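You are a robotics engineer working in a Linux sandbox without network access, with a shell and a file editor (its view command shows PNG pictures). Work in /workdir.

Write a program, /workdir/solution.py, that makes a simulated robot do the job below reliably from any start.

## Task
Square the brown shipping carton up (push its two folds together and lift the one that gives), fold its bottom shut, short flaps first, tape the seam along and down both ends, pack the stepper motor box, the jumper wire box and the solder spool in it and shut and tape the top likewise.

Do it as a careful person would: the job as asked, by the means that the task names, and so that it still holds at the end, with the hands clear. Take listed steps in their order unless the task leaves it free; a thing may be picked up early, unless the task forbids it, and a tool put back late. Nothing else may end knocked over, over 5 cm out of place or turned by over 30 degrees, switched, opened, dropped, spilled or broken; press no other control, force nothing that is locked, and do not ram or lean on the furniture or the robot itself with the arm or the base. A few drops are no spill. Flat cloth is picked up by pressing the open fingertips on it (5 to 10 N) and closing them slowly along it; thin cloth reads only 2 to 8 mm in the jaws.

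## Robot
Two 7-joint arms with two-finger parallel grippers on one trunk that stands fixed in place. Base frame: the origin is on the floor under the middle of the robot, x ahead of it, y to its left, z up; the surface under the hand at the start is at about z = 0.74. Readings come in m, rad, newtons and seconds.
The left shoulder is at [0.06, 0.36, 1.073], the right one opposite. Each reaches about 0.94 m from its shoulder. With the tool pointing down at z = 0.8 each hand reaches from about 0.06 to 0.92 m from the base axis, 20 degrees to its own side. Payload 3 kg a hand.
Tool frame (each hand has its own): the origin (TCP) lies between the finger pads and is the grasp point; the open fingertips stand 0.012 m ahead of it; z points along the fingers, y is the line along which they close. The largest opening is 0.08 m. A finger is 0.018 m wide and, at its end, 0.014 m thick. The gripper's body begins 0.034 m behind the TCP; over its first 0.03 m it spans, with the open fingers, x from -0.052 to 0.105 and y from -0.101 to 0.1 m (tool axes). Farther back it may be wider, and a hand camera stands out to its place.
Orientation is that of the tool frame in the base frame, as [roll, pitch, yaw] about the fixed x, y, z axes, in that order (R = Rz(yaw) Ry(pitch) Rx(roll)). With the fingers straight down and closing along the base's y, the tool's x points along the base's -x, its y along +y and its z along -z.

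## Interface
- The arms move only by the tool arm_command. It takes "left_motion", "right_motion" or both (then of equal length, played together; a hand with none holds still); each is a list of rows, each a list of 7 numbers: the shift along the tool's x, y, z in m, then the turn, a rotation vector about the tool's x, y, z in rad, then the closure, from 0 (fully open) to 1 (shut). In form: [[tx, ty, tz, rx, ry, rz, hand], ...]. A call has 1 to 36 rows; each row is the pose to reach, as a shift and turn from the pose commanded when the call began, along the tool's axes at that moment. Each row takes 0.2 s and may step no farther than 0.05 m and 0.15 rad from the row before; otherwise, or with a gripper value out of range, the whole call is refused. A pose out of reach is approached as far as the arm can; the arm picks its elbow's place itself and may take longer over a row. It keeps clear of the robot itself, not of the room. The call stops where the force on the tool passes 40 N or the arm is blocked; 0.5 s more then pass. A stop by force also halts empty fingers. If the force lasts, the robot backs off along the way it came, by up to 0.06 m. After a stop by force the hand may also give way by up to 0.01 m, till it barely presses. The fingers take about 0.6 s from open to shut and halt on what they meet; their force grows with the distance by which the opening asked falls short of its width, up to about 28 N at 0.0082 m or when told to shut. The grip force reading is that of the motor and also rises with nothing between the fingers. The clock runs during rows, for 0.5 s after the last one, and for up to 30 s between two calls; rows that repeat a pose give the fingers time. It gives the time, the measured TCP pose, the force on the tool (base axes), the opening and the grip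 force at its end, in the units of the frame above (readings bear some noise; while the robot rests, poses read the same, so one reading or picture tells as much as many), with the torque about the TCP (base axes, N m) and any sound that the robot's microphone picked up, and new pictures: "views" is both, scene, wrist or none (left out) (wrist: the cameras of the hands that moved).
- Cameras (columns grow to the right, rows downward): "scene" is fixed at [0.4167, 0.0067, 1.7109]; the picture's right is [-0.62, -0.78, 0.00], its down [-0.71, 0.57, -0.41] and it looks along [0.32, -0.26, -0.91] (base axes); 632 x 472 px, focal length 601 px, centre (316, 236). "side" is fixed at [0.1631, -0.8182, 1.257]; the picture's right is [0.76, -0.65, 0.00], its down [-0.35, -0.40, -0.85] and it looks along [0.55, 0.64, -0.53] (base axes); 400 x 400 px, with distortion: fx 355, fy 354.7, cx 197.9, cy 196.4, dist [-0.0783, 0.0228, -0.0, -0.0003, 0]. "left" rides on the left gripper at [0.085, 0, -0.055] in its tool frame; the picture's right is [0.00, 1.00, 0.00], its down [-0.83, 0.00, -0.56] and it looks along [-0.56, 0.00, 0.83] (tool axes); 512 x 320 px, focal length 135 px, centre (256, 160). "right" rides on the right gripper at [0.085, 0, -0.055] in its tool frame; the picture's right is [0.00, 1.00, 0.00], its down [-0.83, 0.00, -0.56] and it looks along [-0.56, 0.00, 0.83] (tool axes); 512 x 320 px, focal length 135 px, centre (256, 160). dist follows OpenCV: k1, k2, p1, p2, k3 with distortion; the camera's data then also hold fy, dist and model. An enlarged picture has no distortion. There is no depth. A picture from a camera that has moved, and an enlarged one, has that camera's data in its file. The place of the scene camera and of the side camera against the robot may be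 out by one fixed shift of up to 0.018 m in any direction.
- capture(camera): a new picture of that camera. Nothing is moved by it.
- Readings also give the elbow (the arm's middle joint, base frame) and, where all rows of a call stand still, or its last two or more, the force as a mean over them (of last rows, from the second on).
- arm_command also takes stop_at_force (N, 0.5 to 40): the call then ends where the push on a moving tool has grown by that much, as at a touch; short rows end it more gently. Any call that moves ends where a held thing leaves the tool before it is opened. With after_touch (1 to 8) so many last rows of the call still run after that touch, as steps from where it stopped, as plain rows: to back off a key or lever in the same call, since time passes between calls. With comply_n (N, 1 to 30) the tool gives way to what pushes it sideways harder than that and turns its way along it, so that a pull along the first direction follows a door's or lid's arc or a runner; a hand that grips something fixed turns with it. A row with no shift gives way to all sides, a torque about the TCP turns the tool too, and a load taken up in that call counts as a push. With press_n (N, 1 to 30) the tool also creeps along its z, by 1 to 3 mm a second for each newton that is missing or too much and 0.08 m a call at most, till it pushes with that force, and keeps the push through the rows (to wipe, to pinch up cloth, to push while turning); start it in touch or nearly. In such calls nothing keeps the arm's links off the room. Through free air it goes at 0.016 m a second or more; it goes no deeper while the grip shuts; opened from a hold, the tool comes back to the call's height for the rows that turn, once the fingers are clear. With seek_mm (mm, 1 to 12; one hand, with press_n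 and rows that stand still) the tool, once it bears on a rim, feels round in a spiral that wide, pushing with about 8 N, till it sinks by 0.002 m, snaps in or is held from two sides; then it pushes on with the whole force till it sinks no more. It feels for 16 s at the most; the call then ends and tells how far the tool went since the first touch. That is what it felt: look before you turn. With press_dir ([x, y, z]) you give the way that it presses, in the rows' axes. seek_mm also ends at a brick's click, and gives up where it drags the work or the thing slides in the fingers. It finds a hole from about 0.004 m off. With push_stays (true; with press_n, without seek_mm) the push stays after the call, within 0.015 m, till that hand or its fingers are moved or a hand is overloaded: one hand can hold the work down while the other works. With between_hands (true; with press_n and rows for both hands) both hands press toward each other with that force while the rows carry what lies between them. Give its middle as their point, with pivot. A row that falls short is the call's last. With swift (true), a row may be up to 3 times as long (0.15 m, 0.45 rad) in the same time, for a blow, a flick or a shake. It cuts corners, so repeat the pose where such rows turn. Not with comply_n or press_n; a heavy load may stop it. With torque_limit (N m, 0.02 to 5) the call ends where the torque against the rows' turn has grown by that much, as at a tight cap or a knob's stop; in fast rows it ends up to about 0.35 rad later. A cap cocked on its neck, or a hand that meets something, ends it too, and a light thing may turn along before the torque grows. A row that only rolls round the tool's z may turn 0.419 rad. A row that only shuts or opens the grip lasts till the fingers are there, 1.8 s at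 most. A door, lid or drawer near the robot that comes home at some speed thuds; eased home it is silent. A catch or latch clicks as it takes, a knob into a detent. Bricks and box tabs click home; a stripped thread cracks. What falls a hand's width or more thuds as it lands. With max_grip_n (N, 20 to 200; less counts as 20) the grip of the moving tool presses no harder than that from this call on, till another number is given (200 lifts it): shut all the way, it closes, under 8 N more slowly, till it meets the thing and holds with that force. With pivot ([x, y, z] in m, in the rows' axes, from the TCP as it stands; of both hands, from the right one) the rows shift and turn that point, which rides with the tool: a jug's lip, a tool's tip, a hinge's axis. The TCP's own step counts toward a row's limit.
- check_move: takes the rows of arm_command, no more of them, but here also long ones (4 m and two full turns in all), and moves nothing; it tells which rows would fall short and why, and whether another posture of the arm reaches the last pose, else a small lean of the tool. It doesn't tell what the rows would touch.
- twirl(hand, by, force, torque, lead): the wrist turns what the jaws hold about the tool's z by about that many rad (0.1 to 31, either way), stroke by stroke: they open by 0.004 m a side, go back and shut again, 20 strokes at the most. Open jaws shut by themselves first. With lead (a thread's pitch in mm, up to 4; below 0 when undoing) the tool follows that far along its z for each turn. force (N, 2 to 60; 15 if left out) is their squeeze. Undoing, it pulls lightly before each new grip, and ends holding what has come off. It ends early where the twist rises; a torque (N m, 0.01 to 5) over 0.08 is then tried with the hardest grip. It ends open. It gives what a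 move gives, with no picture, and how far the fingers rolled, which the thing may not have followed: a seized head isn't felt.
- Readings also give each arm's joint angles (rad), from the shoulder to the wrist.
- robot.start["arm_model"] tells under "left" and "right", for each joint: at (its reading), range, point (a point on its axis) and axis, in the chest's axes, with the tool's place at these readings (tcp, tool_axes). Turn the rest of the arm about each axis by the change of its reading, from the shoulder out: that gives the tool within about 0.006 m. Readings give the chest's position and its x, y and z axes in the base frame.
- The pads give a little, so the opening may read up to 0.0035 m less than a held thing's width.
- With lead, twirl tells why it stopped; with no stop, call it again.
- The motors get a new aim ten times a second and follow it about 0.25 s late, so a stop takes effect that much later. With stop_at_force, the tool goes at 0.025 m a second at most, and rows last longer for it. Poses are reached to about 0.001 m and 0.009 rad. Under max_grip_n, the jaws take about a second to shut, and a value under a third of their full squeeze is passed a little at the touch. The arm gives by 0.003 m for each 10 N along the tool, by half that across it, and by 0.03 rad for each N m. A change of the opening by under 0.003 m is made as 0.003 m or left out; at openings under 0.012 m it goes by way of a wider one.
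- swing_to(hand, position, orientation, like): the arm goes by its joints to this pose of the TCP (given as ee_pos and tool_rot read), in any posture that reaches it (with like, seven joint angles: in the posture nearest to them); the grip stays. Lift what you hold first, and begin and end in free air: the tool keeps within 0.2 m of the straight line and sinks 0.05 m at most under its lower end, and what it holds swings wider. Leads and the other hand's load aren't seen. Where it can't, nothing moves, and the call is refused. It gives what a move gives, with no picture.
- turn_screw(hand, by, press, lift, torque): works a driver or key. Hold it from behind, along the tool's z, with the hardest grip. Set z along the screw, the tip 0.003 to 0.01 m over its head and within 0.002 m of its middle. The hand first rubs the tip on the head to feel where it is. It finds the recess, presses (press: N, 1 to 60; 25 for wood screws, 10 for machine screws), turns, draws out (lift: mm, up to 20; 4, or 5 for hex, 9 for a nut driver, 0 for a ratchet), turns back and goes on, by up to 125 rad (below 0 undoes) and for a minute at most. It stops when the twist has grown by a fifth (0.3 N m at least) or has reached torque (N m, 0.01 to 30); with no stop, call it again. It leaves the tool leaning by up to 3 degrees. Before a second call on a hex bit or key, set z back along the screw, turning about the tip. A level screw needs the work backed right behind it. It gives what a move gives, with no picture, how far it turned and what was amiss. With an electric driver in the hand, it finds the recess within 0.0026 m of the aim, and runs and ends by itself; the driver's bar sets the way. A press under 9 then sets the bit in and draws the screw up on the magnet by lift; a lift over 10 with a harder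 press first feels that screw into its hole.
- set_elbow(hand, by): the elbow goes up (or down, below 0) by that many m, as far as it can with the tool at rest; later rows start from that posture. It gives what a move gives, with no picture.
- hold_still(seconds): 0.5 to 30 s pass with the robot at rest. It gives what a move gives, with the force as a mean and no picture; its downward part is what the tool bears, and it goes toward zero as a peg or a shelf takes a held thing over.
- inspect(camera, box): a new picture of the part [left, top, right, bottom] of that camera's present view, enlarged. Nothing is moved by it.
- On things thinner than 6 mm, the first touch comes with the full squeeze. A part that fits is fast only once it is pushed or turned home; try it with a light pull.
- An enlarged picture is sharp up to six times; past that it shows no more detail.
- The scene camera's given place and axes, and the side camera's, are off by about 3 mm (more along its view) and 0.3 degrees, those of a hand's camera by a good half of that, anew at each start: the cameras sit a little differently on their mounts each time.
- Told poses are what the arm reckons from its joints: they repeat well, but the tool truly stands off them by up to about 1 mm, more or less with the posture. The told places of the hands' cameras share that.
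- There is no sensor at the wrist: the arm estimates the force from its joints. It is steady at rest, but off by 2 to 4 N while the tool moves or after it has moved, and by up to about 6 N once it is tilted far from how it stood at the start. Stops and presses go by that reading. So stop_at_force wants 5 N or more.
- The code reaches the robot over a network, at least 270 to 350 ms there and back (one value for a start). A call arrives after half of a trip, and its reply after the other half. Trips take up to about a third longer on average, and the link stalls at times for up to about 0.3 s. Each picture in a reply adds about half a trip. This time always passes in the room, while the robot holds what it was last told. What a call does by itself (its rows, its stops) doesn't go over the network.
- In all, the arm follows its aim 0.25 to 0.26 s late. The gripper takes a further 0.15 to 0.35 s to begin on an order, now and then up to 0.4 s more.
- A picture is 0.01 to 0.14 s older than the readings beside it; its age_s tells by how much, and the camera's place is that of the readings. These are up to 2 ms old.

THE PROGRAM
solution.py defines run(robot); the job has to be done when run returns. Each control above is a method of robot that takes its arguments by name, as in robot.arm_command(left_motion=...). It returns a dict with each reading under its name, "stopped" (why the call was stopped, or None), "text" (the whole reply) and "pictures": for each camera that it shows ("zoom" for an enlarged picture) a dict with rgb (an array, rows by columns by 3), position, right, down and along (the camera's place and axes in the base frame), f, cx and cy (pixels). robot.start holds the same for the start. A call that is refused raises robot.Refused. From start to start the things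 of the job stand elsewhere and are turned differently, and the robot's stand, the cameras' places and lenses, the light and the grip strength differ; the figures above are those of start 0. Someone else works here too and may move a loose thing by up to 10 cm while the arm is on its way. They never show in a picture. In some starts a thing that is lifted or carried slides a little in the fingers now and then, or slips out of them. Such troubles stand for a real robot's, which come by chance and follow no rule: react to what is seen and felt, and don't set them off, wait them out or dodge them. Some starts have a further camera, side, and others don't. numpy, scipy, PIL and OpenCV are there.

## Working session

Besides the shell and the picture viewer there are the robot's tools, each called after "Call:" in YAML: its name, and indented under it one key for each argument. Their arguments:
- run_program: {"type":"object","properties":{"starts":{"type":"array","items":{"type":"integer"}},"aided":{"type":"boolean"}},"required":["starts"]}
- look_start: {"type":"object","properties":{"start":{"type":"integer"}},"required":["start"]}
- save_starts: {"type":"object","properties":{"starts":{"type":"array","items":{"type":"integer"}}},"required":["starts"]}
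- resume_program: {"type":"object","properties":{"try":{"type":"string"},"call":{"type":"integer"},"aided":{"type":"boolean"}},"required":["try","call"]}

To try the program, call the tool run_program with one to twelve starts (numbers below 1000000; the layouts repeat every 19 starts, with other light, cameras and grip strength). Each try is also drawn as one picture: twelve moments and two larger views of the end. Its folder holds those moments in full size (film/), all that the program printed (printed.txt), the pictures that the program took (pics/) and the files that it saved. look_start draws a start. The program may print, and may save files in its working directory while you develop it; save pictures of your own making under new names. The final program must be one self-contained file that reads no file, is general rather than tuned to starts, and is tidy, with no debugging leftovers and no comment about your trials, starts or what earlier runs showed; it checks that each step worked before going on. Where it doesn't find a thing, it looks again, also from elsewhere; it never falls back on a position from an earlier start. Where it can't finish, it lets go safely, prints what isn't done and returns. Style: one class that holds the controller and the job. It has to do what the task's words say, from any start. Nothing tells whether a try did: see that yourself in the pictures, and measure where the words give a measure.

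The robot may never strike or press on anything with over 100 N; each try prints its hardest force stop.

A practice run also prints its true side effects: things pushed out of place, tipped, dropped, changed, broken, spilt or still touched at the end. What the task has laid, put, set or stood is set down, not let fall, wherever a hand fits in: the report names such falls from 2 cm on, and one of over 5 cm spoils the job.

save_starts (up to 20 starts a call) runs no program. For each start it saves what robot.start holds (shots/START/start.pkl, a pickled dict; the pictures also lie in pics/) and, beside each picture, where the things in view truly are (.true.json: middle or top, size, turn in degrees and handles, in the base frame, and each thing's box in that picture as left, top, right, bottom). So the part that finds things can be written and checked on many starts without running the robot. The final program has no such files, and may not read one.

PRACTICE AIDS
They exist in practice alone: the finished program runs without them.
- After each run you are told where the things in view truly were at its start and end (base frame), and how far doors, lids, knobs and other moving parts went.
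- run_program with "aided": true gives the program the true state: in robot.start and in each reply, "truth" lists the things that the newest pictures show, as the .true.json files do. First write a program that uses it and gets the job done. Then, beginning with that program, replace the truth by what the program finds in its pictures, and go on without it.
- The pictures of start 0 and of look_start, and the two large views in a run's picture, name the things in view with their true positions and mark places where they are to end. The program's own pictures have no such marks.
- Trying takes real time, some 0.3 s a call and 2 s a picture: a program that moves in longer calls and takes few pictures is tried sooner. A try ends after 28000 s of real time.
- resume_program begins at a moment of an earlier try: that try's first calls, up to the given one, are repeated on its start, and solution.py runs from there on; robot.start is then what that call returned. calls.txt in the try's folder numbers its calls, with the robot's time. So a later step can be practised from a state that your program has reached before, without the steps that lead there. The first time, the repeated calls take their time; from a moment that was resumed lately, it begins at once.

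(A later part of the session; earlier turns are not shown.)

View /workdir/tmp/a.jpg

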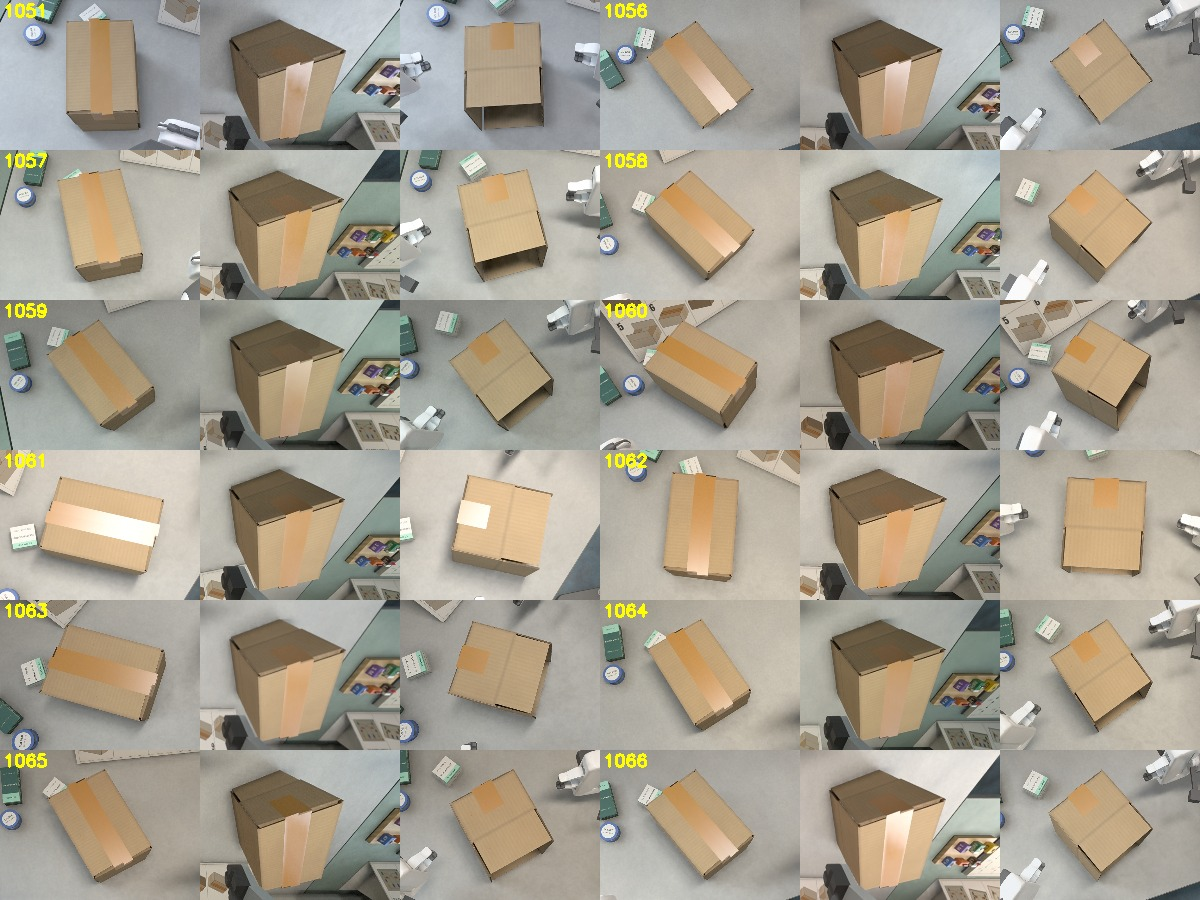

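```bash
cd /workdir; fs=""; for d in runs/132_start*; do fs="$fs $(ls $d/pics/*.png | sort -t/ -k4 -n | tail -3 | tr '\n' ' ')"; done; python3 - <<EOF
import cv2,numpy as np
fs="$fs".split()
ims=[]
for i in range(0,len(fs),3):
    im=np.hstack([cv2.resize(cv2.imread(f),(240,180)) for f in fs[i:i+3]]); im=np.uint8(255*(im/255.)**.7)
    cv2.putText(im,fs[i].split('/')[1][-4:],(3,16),0,.55,(0,255,255),2); ims.append(im)
cv2.imwrite('tmp/b.jpg',np.vstack([np.hstack(ims[i:i+2]) for i in range(0,len(ims),2)]),[1,92])
EOF
```

```text
(no output)
```

View /workdir/tmp/b.jpg

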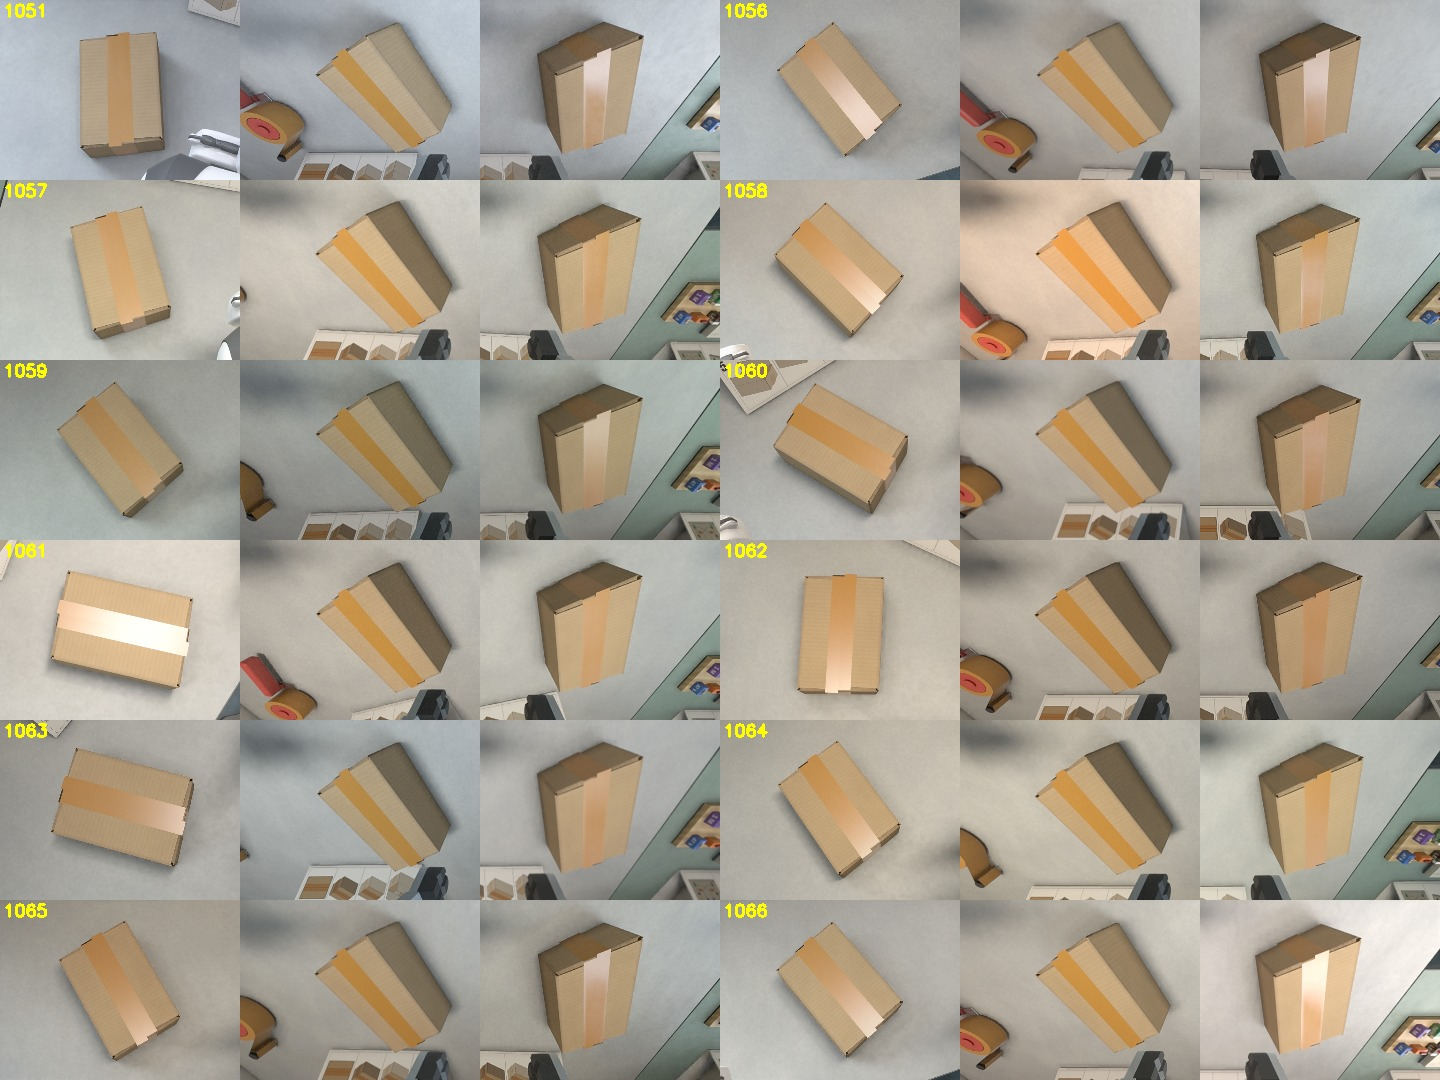

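```bash
cd /workdir; cat runs/132_start1061/printed.txt | tail -20; head -30 runs/132_start1061/calls.txt; grep -n -i "stop" runs/132_start1061/calls.txt | head
```

```text
Starting over, since a move was cut short (stopped in row 1 (left hand): the force on the tool passed its limit at 40 N (the readings are from after the stop); the commanded pose is now the measured one).
1 1.7 s arm_command
2 3.6 s swing_to
3 4.8 s swing_to
4 5.1 s capture
5 5.7 s capture
6 6.2 s capture
7 7.4 s arm_command
8 7.8 s capture
9 8.5 s capture
10 9.1 s capture
11 9.7 s inspect
12 10.3 s inspect
13 10.9 s inspect
14 12.3 s arm_command
15 12.7 s capture
16 13.8 s capture
17 14.5 s inspect
18 15.1 s inspect
19 16.5 s arm_command
20 16.8 s capture
21 17.6 s capture
22 20.0 s inspect
23 20.6 s inspect
24 22.1 s arm_command
25 22.4 s capture
26 23.5 s capture
27 24.2 s inspect
28 24.7 s inspect
29 61.5 s arm_command
30 61.9 s inspect
```

```bash
cd /workdir; sed -n 1,420p solution.py
```

```text
"""Square up a flat shipping carton, tape its bottom, pack three things in it and tape its top."""
from contextlib import suppress
from functools import cache, partial
from itertools import permutations, product

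import cv2
import numpy as np
from scipy.optimize import minimize
from scipy.spatial.transform import Rotation

X, Y, Z = np.eye(3)
TABLE = 0.74
SIDES = {'left': 1, 'right': -1}
CAMERAS = ('scene', *SIDES)

# The carton, measured between the middles of its walls (m).
LENGTH, WIDTH, HEIGHT, FLAP, CARD = 0.223, 0.153, 0.101, 0.075, 0.003
FLAT_LENGTH, FLAT_WIDTH = 0.37, 0.25
RIM_BOTTOM_UP, RIM_UPRIGHT = TABLE + 0.177, TABLE + 0.103      # height of the long flaps' creases
SPREAD = -55.0                                                  # their angle when they have been bent outwards

# The tape gun lying on its plate: origin in the middle of its roll, x towards the roller.
GUN_GRIP, GUN_ROLLER, ROLLER_RADIUS = np.array([-0.075, -0.029, 0.0]), np.array([0.111, -0.0595, 0.0]), 0.012
GUN_LEAN = -17.0                                                # of the hand, so that the handle's tail bears against it
GUN_RESTS = [(0, 0, 0.029), (90, 6, 0.06), (180, 0, 0.029),     # turn about the handle, pitch, height
             (270, -47, 0.055), (270, -25, 0.054), (270, 0, 0.054), (270, 23, 0.054)]
CLEARING, GUN_YAW = np.array([0.6, -0.47, TABLE]), 5.0          # where there is room to turn the gun
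GUN_WAY = np.array([0.55, -0.41, 0.97])                         # where it is hung upright, the wrist clear of the room's wall
TAIL = 0.045                                                    # the roller's way on an end wall, which stops short of its middle

# The things to pack: size along the jaws, between them and upwards; the turn that leaves them alike.
JUMPER, SPOOL, STEPPER = 'jumper wire box', 'solder spool', 'stepper motor box'
GUN, FLAT, ON_END = 'tape gun', 'flat carton', 'carton on its end'
SIZES = {JUMPER: (0.105, 0.048, 0.030), SPOOL: (0.054, 0.054, 0.030), STEPPER: (0.050, 0.056, 0.048)}
SYMMETRY = {JUMPER: 180, SPOOL: 15, STEPPER: 90}
SURE = {JUMPER: 0.7, SPOOL: 0.45, STEPPER: 0.68, GUN: 0.6}      # the likeness from which a thing counts as seen
# They are stacked in the carton's middle, the only part that a hand can reach down into:
# place across the carton, height of what they stand on, lean of the hand.
STACK = {JUMPER: (0.008, 0.0035, 25), SPOOL: (0.034, 0.0335, 27), STEPPER: (-0.027, 0.0335, 4)}
GRIP_DEPTH, CARRY_HEIGHT, LEANS = 0.006, TABLE + 0.245, (25, 15, 0, 35)
PARKING = {JUMPER: (0.78, 0.2), SPOOL: (0.68, 0.205), STEPPER: (0.74, 0.06)}

# The hand, and where both arms work well together.
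TIP, FINGER_WIDTH, FINGER_THICKNESS, OPENING = 0.012, 0.018, 0.014, 0.08
HAND = np.array([(0, side * y, z, radius) for side in (1, -1) for y, z, radius in (     # as balls, in its own axes
    (0.047, 0.004, 0.01), (0.053, -0.016, 0.013), (0.088, -0.048, 0.015),
    (0.075, -0.062, 0.029), (0.045, -0.062, 0.029), (0.015, -0.062, 0.029))]
    + [(-0.038, 0, -0.06, 0.016), (0.087, 0.02, -0.055, 0.022), (0.087, -0.02, -0.055, 0.022)]
    + [(0, 0, z, 0.05) for z in (-0.12, -0.16, -0.2, -0.24)])
SHOULDER, UPPER_ARM, FOREARM, FOREARM_BULGE = np.array([0.06, 0.36, 1.073]), 0.326, 0.393, 0.075
WRIST, WRIST_OFFSET = 0.207, 0.088
STIFFNESS = 2700.0                                              # N per m that the arm gives
TURNING_PLACE, FLAT_PLACE = np.array([0.55, -0.15, TABLE]), np.array([0.555, -0.085, TABLE])
STATION, STATION_YAW = np.array([0.58, -0.04, TABLE]), 22.0
TAPING_PLACE = STATION + X * 0.015                              # the right elbow bends no further
OPEN_CARTON = [(STATION, STATION_YAW, size) for size in ((0.23, 0.16, 0.177), (0.23, 0.28, 0.15))]      # body, spread flaps
BENCH = np.array([0.65, -0.31, TABLE]), 0, (0.8, 1.28, 0.1)     # where things are sought
BACKDROP_X, BACKDROP_Y = 0.8, 0.15                              # the instruction card leans beyond this corner
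HOME = {'left': np.array([0.45, 0.25, 1.08]), 'right': np.array([0.45, -0.33, 1.08])}
ASIDE = {hand: HOME[hand] + Y * side * 0.2 for hand, side in SIDES.items()}
LOOKOUTS = {'left': [(0.45, 0.25, 1.08), (0.62, 0.1, 1.1), (0.33, 0.36, 1.12)],
            'right': [(0.45, -0.33, 1.08), (0.5, -0.56, 1.05), (0.33, -0.42, 1.12), (0.7, -0.12, 1.08)]}
POSTURE = {'left': [-0.1, -0.45, -0.1, 2.5, 0.0, 1.1, -0.2], 'right': [0.0, -0.5, 0.05, 2.5, 0.0, 1.1, 0.05]}


def unit(vector):
    return vector / np.linalg.norm(vector, axis=-1, keepdims=True)


def rot(axis, degrees):
    return cv2.Rodrigues(unit(axis) * np.radians(degrees))[0]


def sin(degrees):
    return np.sin(np.radians(degrees))


def cos(degrees):
    return np.cos(np.radians(degrees))


def wrap(degrees, period=360.0):
    """The same angle, within half a period of zero."""
    return (degrees + period / 2) % period - period / 2


def frame(z, x):
    """The tool's axes with the fingers along z and the camera towards x."""
    z = unit(z)
    x = unit(x - z * np.dot(x, z))
    return np.column_stack([x, np.cross(z, x), z])


def down(yaw, lean=0.0):
    """Fingers down; at yaw 0 the camera is on the robot's side. A lean raises the camera."""
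    return rot(Z, yaw) @ frame(-Z, -X) @ rot(Y, lean)


def touching(point, normal, axes, closure):
    """Where the TCP is when the foremost fingertip corner touches a face at this point."""
    half = OPENING * (1 - closure) / 2 + FINGER_THICKNESS
    x, y = -(axes.T @ normal)[:2]
    corner = [FINGER_WIDTH / 2 * np.clip(x / 0.1, -1, 1), half * np.clip(y / 0.1, -1, 1), TIP]
    return point - axes @ corner


def hand_yaw(hand, yaw):
    """The same yaw, counted within the range over which this wrist turns."""
    middle = -70 * SIDES[hand]
    return middle + wrap(yaw - middle)


def distance(points, box):
    """From points to a box that stands on the table: (place, yaw, (length, width, height))."""
    place, yaw, size = box
    outside = abs((points - place) @ rot(Z, yaw)) - np.array(size) * [0.5, 0.5, 1]
    return np.linalg.norm(np.maximum(outside, 0), axis=-1) + np.minimum(outside.max(axis=-1), 0)


def outline(name, places, yaw):
    """Points on the footprint of a thing at each of these places."""
    points = np.array(list(product((-0.5, 0, 0.5), (-0.5, 0, 0.5), [0]))) * SIZES[name]
    return places[..., None, :] + (points if name == SPOOL else points @ rot(Z, -yaw))


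def grip_height(name):
    return Z * (SIZES[name][2] - GRIP_DEPTH)


def hand_clearance(tcp, axes, boxes, shut=False):
    hand = HAND[HAND[:, 2] < -0.03] if shut else HAND
    balls = np.asarray(tcp)[..., None, :] + hand[:, :3] @ axes.T
    return np.min([distance(balls, box) - hand[:, 3] for box in boxes], axis=(0, -1))


def arm_in(hand, tcp, axes):
    """How far an arm with its elbow up is from being stretched, and points inside its forearm, which bulges on the inner side."""
    shoulder = elbow = SHOULDER * [1, SIDES[hand], 1]
    flange, raised, spans = tcp - axes[:, 2] * WRIST, Z + Y * SIDES[hand] * 0.3, []
    for _ in range(3):
        inward = unit((elbow - flange) @ axes[:, :2] @ axes[:, :2].T)
        wrist = flange + inward * WRIST_OFFSET
        way, span = unit(wrist - shoulder), np.linalg.norm(wrist - shoulder, axis=-1, keepdims=True)
        along = np.clip((span ** 2 + UPPER_ARM ** 2 - FOREARM ** 2) / (2 * span), -UPPER_ARM, UPPER_ARM)
        elbow = shoulder + way * along + unit(raised - way * (way @ raised)[..., None]) * np.sqrt(UPPER_ARM ** 2 - along ** 2)
        spans.append(span[..., 0])
    bulge = np.cross(inward, axes[:, 2]) * SIDES[hand] * FOREARM_BULGE
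    forearm = [wrist + (elbow - wrist) * part + aside for part in (0, 0.2) for aside in (0, bulge)]
    return UPPER_ARM + FOREARM - spans[0], np.array(forearm)


def ease(hand, tcp, yaw, lean, boxes, caution=1.0, shut=False):
    """How much room and reach an arm has to spare in a pose, up to a comfortable amount; negative if none."""
    axes = down(yaw, lean)
    slack, forearm = arm_in(hand, tcp, axes)
    forearm = np.min([distance(forearm, box) for box in boxes], axis=(0, 1))
    balls = tcp[..., None, :] + HAND[:, :3] @ axes.T
    depth = np.where(balls[..., 1] - HAND[:, 3] < BACKDROP_Y, balls[..., 0] + HAND[:, 3] - (balls[..., 2] - TABLE) / 2, 0)
    free_to = np.maximum(BACKDROP_X, np.where(tcp[..., 1] < BACKDROP_Y + 0.02, tcp[..., 0] + 0.045, 0))
    winding = np.full_like(free_to, min((150 - abs(wrap(yaw + 70 * SIDES[hand]))) / 1000, 0.025))
    return np.minimum.reduce([slack - 0.008, 0.5 - slack, forearm - 0.057, winding,
                              2 * hand_clearance(tcp, axes, boxes, shut) - 0.004, (free_to - depth.max(axis=-1)) * caution])


def best_press(point, shift, boxes):
    """The (hand, yaw, lean) with which a point is best drawn along, or None. A stretched arm presses unevenly."""
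    poses = []
    for (hand, side), yaw, lean in product(SIDES.items(), range(-195, 61, 15), (-30, -15, 0, 20, 35, 45)):
        axes = down(yaw * side, lean)
        tcps = point + Z * TIP + [0 * Z, shift, axes @ Z * -0.09]
        room, slack = ease(hand, tcps, yaw * side, lean, boxes, 0.1, True).min(), arm_in(hand, tcps, axes)[0].min()
        if room > -0.012:
            poses.append((room + min(slack, 0.06) / 3 - abs(lean) / 1e4 + side * 0.003, (hand, yaw * side, lean)))
    return max(poses)[1] if poses else None


@cache
def spots_to_pack_from(name, yaw):
    """The places beside the open carton where the left hand can take a thing up at this yaw."""
    places = block(np.arange(0.55, 0.865, 0.01), np.arange(-0.1, 0.215, 0.01), [TABLE])
    places = places[(places[:, 0] < BACKDROP_X - 0.025) | (places[:, 1] > BACKDROP_Y + 0.03)]
    return places[ease('left', places + grip_height(name), yaw, STACK[name][2], OPEN_CARTON) > 0.004]


def flat_path(centre, angle):
    """The flat carton's poses on its way into place: drawn clear, turned, then pushed in."""
    turn = wrap(90 - angle)
    if abs(turn) < 8 and np.linalg.norm(centre - FLAT_PLACE) < 0.03:
        return [(centre, angle), (FLAT_PLACE, angle + turn)]
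    turned = [(TURNING_PLACE, angle + np.clip(turn, -80, 80) * part) for part in np.linspace(0, 1, 13)]
    return ([(place, angle) for place in np.linspace(centre, TURNING_PLACE, 4)[:-1]] + turned
            + [(FLAT_PLACE, angle + turn)] * int(abs(turn) <= 80))


def gun_grip(place, yaw):
    return place + rot(Z, yaw) @ GUN_GRIP + Z * GUN_RESTS[0][2]


def gun_pose(top, yaw, along, height, tilt, wind=0.0, aside=0.0, shorter=0.0):
    """The hand's pose that brings the hanging gun's roller to a point, given from the middle of the carton's top.

    The hand is wound on about its grip, so that the jaws press the roller on a wall like a spring.
    """
    held = rot(Z, yaw) @ np.column_stack([-Z, X, -Y]) @ rot(Z, tilt)
    roller = top + rot(Z, yaw) @ np.array([along, aside, height])
    return roller + held @ (GUN_GRIP - GUN_ROLLER + X * shorter), held @ rot(Z, wind) @ down(0, GUN_LEAN)


def ready_for_tape(centre, yaw, rim):
    """Whether the carton stands so that the gun reaches both its ends."""
    top = centre + Z * (rim - TABLE)
    far, near = (arm_in('right', *gun_pose(top, yaw, *pose))[0] for pose in ((0.148, 0.03, 16), (-0.129, 0, 72)))
    return abs(yaw - STATION_YAW) < 6 and np.linalg.norm(centre - TAPING_PLACE) < 0.035 and far > 0.03 and near < 0.538


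def paced(speed, *pairs):
    """Waypoints of both hands, to be reached at this speed."""
    return [[(*pose, None, None)[:3] + (speed,) for pose in pair] for pair in pairs]


def block(xs, ys, zs):
    return np.array(list(product(xs, ys, zs)), float)


def disc(x, y, z, radius):
    return np.array([(x + radius * cos(angle), y + radius * sin(angle), z) for angle in range(0, 360, 15)])


def drum(x, y, radius):
    return np.r_[disc(x, y, -0.024, radius), disc(x, y, 0.024, radius)]


def placed(layers, x, y, yaw, height=0.0):
    """A model is a list of layers, each a colour and the convex parts that show it. This puts one on the table."""
    axes = rot(Z, yaw)
    return [(colour, [part @ axes.T + (x, y, TABLE + height) for part in parts]) for colour, parts in layers]


HANDLE, ROLL = block((-0.183, -0.063), (-0.04, -0.018), (-0.0155, 0.0155)), drum(0, 0, 0.055)
NOSE = np.r_[drum(0.11, -0.0595, 0.012), drum(0.025, -0.02, 0.02)]
PLATE = np.array([(x, y, -0.028) for x, y in ((-0.071, -0.047), (-0.071, 0.014), (0.06, 0.012), (0.124, -0.044), (0.119, -0.053))])
HIDDEN_BY = np.empty((0, 3))                                    # in a list of parts: the faces after it hide the rest
LOOKS = {
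    JUMPER: [('dark green', [block((-0.0525, 0.0525), (-0.024, 0.024), (0, 0.03))]),
             ('mint', [block((-0.0525, -0.0265), (-0.024, 0.024), [0.03])])],
    SPOOL: [('blue', [np.r_[disc(0, 0, 0.03, 0.027)[[k - 1, k]], disc(0, 0, 0.03, 0.02)[[k - 1, k]]] for k in range(24)]),
            ('pale', [disc(0, 0, 0.03, 0.0195)])],
    STEPPER: [('mint', [block((-0.025, -0.012), (-0.028, 0.028), [0.048])]),
              ('green', [block((-0.025, 0.025), (-0.028, 0.028), (0.036, 0.048)), HIDDEN_BY,
                         block((-0.012, 0.025), (0.028, -0.028), [0.048])]),
              ('pale', [block((-0.025, 0.025), (-0.028, 0.028), [0.048])])],
    FLAT: [('brown', [block((-FLAT_LENGTH / 2, FLAT_LENGTH / 2), (-FLAT_WIDTH / 2, FLAT_WIDTH / 2), (0.002, 0.009))])],
    ON_END: [('brown', [block((-0.126, 0.053), (-0.078, 0.078), (0, 0.226))])]}

# From close by the things lie in the hand's shadow, where only their hues tell.
HUES = {JUMPER: LOOKS[JUMPER][:1], SPOOL: LOOKS[SPOOL][:1], STEPPER: LOOKS[STEPPER][1:2]}


def first_steps(name):
    return (0.015, 0.015, 6) if name == FLAT else (0.006, 0.006, 8 * (name != SPOOL))


def resting_gun(x, y, yaw, turn, pitch, height):
    """The tape gun, turned about its handle from lying on its plate."""
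    parts = [HANDLE, ROLL] + [NOSE] * int(turn != 180) + [HIDDEN_BY, PLATE]
    parts = [part @ (rot(Y, -pitch) @ rot(X, turn)).T for part in parts]
    return placed([('red', parts[:1]), ('warm', parts)], x, y, yaw, height)


def lying_carton(x, y, yaw, wall):
    """The carton on its long side, its short walls raised by this angle; x, y are the middle of that side."""
    section = [(end * LENGTH / 2 - up * WIDTH * cos(wall), up * (CARD + WIDTH * abs(sin(wall))))
               for end, up in product((-1, 1), (0, 1))]
    return placed([('brown', [np.array([(u, side * FLAT_WIDTH / 2, z) for u, z in section for side in (-1, 1)])])], x, y, yaw)


def standing_carton(rim, x, y, yaw, skew, short, long):
    """The carton with its upper flaps turned in by these angles."""
    half = np.array([LENGTH, WIDTH]) / 2
    parts = [block((-half[0], half[0]), (-half[1], half[1]), [0])] * (rim == RIM_UPRIGHT)
    for side, (axis, angle, hinge) in product((-1, 1), ((0, short, rim - CARD), (1, long, rim))):
        faces, width = half[axis] + np.array([-CARD, CARD]) / 2, half[1 - axis] + CARD / 2
        wall = block(side * faces, (-width, width), (0, hinge - TABLE))
        flap = np.array([(side * (face - reach * sin(angle)), end * (width - CARD), hinge - TABLE + reach * cos(angle))
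                         for face, reach, end in product(faces, (0, FLAP), (-1, 1))])
        parts += [part[:, [axis, 1 - axis, 2]] for part in (wall, flap)]
    return placed([('brown', [part + np.outer(part[:, 1] * sin(skew), X) for part in parts])], x, y, yaw)


def project(camera, points):
    offset = points - camera['position']
    depth = np.maximum(offset @ camera['along'], 0.005)[..., None]
    return offset @ np.transpose([camera['right'], camera['down']]) / depth * camera['f'] + (camera['cx'], camera['cy'])


def back_project(camera, pixel, height):
    ray = np.array([(pixel[0] - camera['cx']) / camera['f'], (pixel[1] - camera['cy']) / camera['f'], 1])
    ray = ray @ np.array([camera['right'], camera['down'], camera['along']])
    return camera['position'] + ray * (height - camera['position'][2]) / ray[2]


def silhouette(view, parts):
    mask, shade = np.zeros(view['rgb'].shape[:2], np.uint8), 1
    for part in parts:
        if not len(part):
            shade = 0
        elif shade or np.linalg.det(part[:3] - view['position']) < 0:       # a face hides only with its outer side
            corners = np.clip(project(view, part) - 0.5, -9000, 9000) * 16
            cv2.fillConvexPoly(mask, cv2.convexHull(corners.astype(np.int32)), shade, shift=4)
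    return mask


def tints(picture):
    """The logarithms of red to green, of blue to green and of the brightness."""
    light = np.log(cv2.GaussianBlur(picture['rgb'].astype(np.float32), (0, 0), 0.8) + 4)
    return np.dstack([light[..., 0] - light[..., 1], light[..., 2] - light[..., 1], light.mean(axis=2)])


def colour_cast(picture):
    """The tint in which a camera shows the grey table."""
    points = block(np.arange(0.42, 0.79, 0.01), np.arange(-0.6, 0.24, 0.01), [TABLE])
    pixels = project(picture, points).astype(int)
    pixels = pixels[(pixels >= 0).all(axis=1) & (pixels < picture['rgb'].shape[1::-1]).all(axis=1)]
    samples = tints(picture)[pixels[:, 1], pixels[:, 0]]
    samples = samples[samples[:, 2] > np.median(samples[:, 2]) - 0.8]
    warmth = samples[:, 0] - samples[:, 1]
    return np.median(samples[abs(warmth - np.percentile(warmth, 30)) < 0.08], axis=0) * [1, 1, 0]


def colour_maps(picture, cast, scale):
    """For each colour a map from -1 (not it) to 1; scale is the size of a pixel on the things."""
    red, blue, light = cv2.split(tints(picture) - np.float32(cast))
    coarse = cv2.resize(np.uint8(light * 40), None, fx=scale / 0.006, fy=scale / 0.006, interpolation=cv2.INTER_AREA)
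    light -= cv2.resize(cv2.medianBlur(coarse, 27).astype(np.float32) + 0.5, light.shape[::-1]) / 40
    green, pale = (-red - 0.14) / 0.12, (light - 0.13) / 0.12
    mint, flange = np.minimum(green, (light + 0.3) / 0.25), np.minimum(blue - red - 0.25, blue - 0.18) / 0.2
    # The middle of the spool's plain underside passes for its label, so that it looks the same either way up.
    label = ((cv2.distanceTransform(np.uint8(flange > 0), cv2.DIST_L2, 3) - 0.5) * scale - 0.0075) / 0.001
    maps = {'brown': np.minimum.reduce([(-blue - 0.2 * red - 0.112) / 0.07, red / 0.06, (0.65 - red) / 0.15]),
            'red': (red + 0.6 * blue - 0.35) / 0.25, 'warm': (red - 0.16) / 0.12,
            'green': green, 'mint': mint, 'pale': np.maximum.reduce([pale, mint, label]),
            'dark green': np.maximum(green, (-light - 0.75) / 0.3), 'blue': np.minimum(flange, -label)}
    return {colour: cv2.GaussianBlur(np.clip(values, -1, 1), (0, 0), max(0.6, 0.0008 / scale)) for colour, values in maps.items()}


def match(views, layers):
    """The area of the right colour that a model covers in the views, less that of the wrong one."""
    total = 0.0
    for view, (colour, parts) in product(views, layers):
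        mask = silhouette(view, parts)
        total += cv2.mean(view[colour], mask)[0] * cv2.countNonZero(mask) * view['scale'] ** 2
    return total


def likeness(views, layers):
    """From 0 to 1, how well a model's layers agree with the patches of their colours, as far as they are in sight."""
    shares = []
    for colour, parts in layers:
        common, union, seen = 0, 1e-6, 0
        for view in views:
            inside = silhouette(view, parts) > 0
            near = cv2.distanceTransform(np.uint8(~inside), cv2.DIST_L2, 3) < 0.2 * np.sqrt(inside.sum())
            common += np.sum(inside & (view[colour] > 0)) * view['scale'] ** 2
            union += np.sum(inside & (view[colour] < 0) | near & (view[colour] > 0)) * view['scale'] ** 2
            seen = max(seen, np.sum(inside & (view[colour] != 0)) / (np.sum(inside) + 20))
        shares.append(common / union * min(1, seen / 0.35))
    return np.prod(shares) ** (1 / len(shares))


def fit(views, model, guess, steps):
    """The model's parameters that match the views best, sought from a guess; those with no step stay."""
    guess, steps = np.array(guess, float), np.diag(steps)[np.flatnonzero(steps)]
    for size in (1, 0.3):
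        simplex = np.vstack([np.zeros(len(steps)), np.eye(len(steps))]) * size
        guess = guess + minimize(lambda change: -match(views, model(*(guess + change @ steps))), simplex[0], method='Nelder-Mead',
                                 options={'initial_simplex': simplex, 'xatol': 0.03, 'fatol': 1, 'maxfev': 300}).x @ steps
    return guess


class CartonPacker:
    """Controller and job. A waypoint is (position, axes, closure, speed); None or nothing keeps a part."""

    def __init__(self, robot):
        self.robot = robot
        self.reading = robot.start
        self.aim = {hand: self.pose(hand) for hand in SIDES}
        self.closure = {hand: 1 - self.gap(hand) / OPENING for hand in SIDES}
        self.loaded, self.heard = set(), ''                     # the hands that hold a thing; the sounds so far
        self.cameras, self.views = {}, []
        self.sought, self.found, self.screens = None, None, ()  # the model fitted last, its parameters, what hides it
        self.flat = self.lying = self.carton = None             # the carton's last known pose in each of its states
        self.gun = self.gun_home = self.taped = None            # taped is the rim whose seam was done last
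        self.items, self.flat_lane = {}, []                     # the things still to pack; the room that the flat carton needs
        self.corrected = None                                   # the thing that a close look has just found elsewhere
        self.taken = self.brought = None                        # the last grasp; the thing carried to the carton last

    # ------------------------------------------------------------------ controller

    def call(self, control, **arguments):
        reply = getattr(self.robot, control)(**arguments)
        if 'left_ee_pos' in reply:
            self.reading = reply
        self.heard += ''.join(line for line in reply['text'].split('\n') if line.startswith('heard'))
        return reply

    def pose(self, hand):
        angles = self.reading[hand + '_tool_rot']
        return np.array(self.reading[hand + '_ee_pos']), Rotation.from_euler('xyz', angles).as_matrix()

    def gap(self, hand):
        return self.reading[hand + '_finger_gap']

    def force(self, hand):
        return np.array(self.reading[hand + '_force'])

    def rows(self, paths, speed, turn):
        """Cuts the hands' paths into rows of equal timing."""
        now = {hand: (*self.aim[hand], self.closure[hand]) for hand in paths}
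        rows = {hand: [] for hand in paths}
        for index in range(max(map(len, paths.values()))):
```

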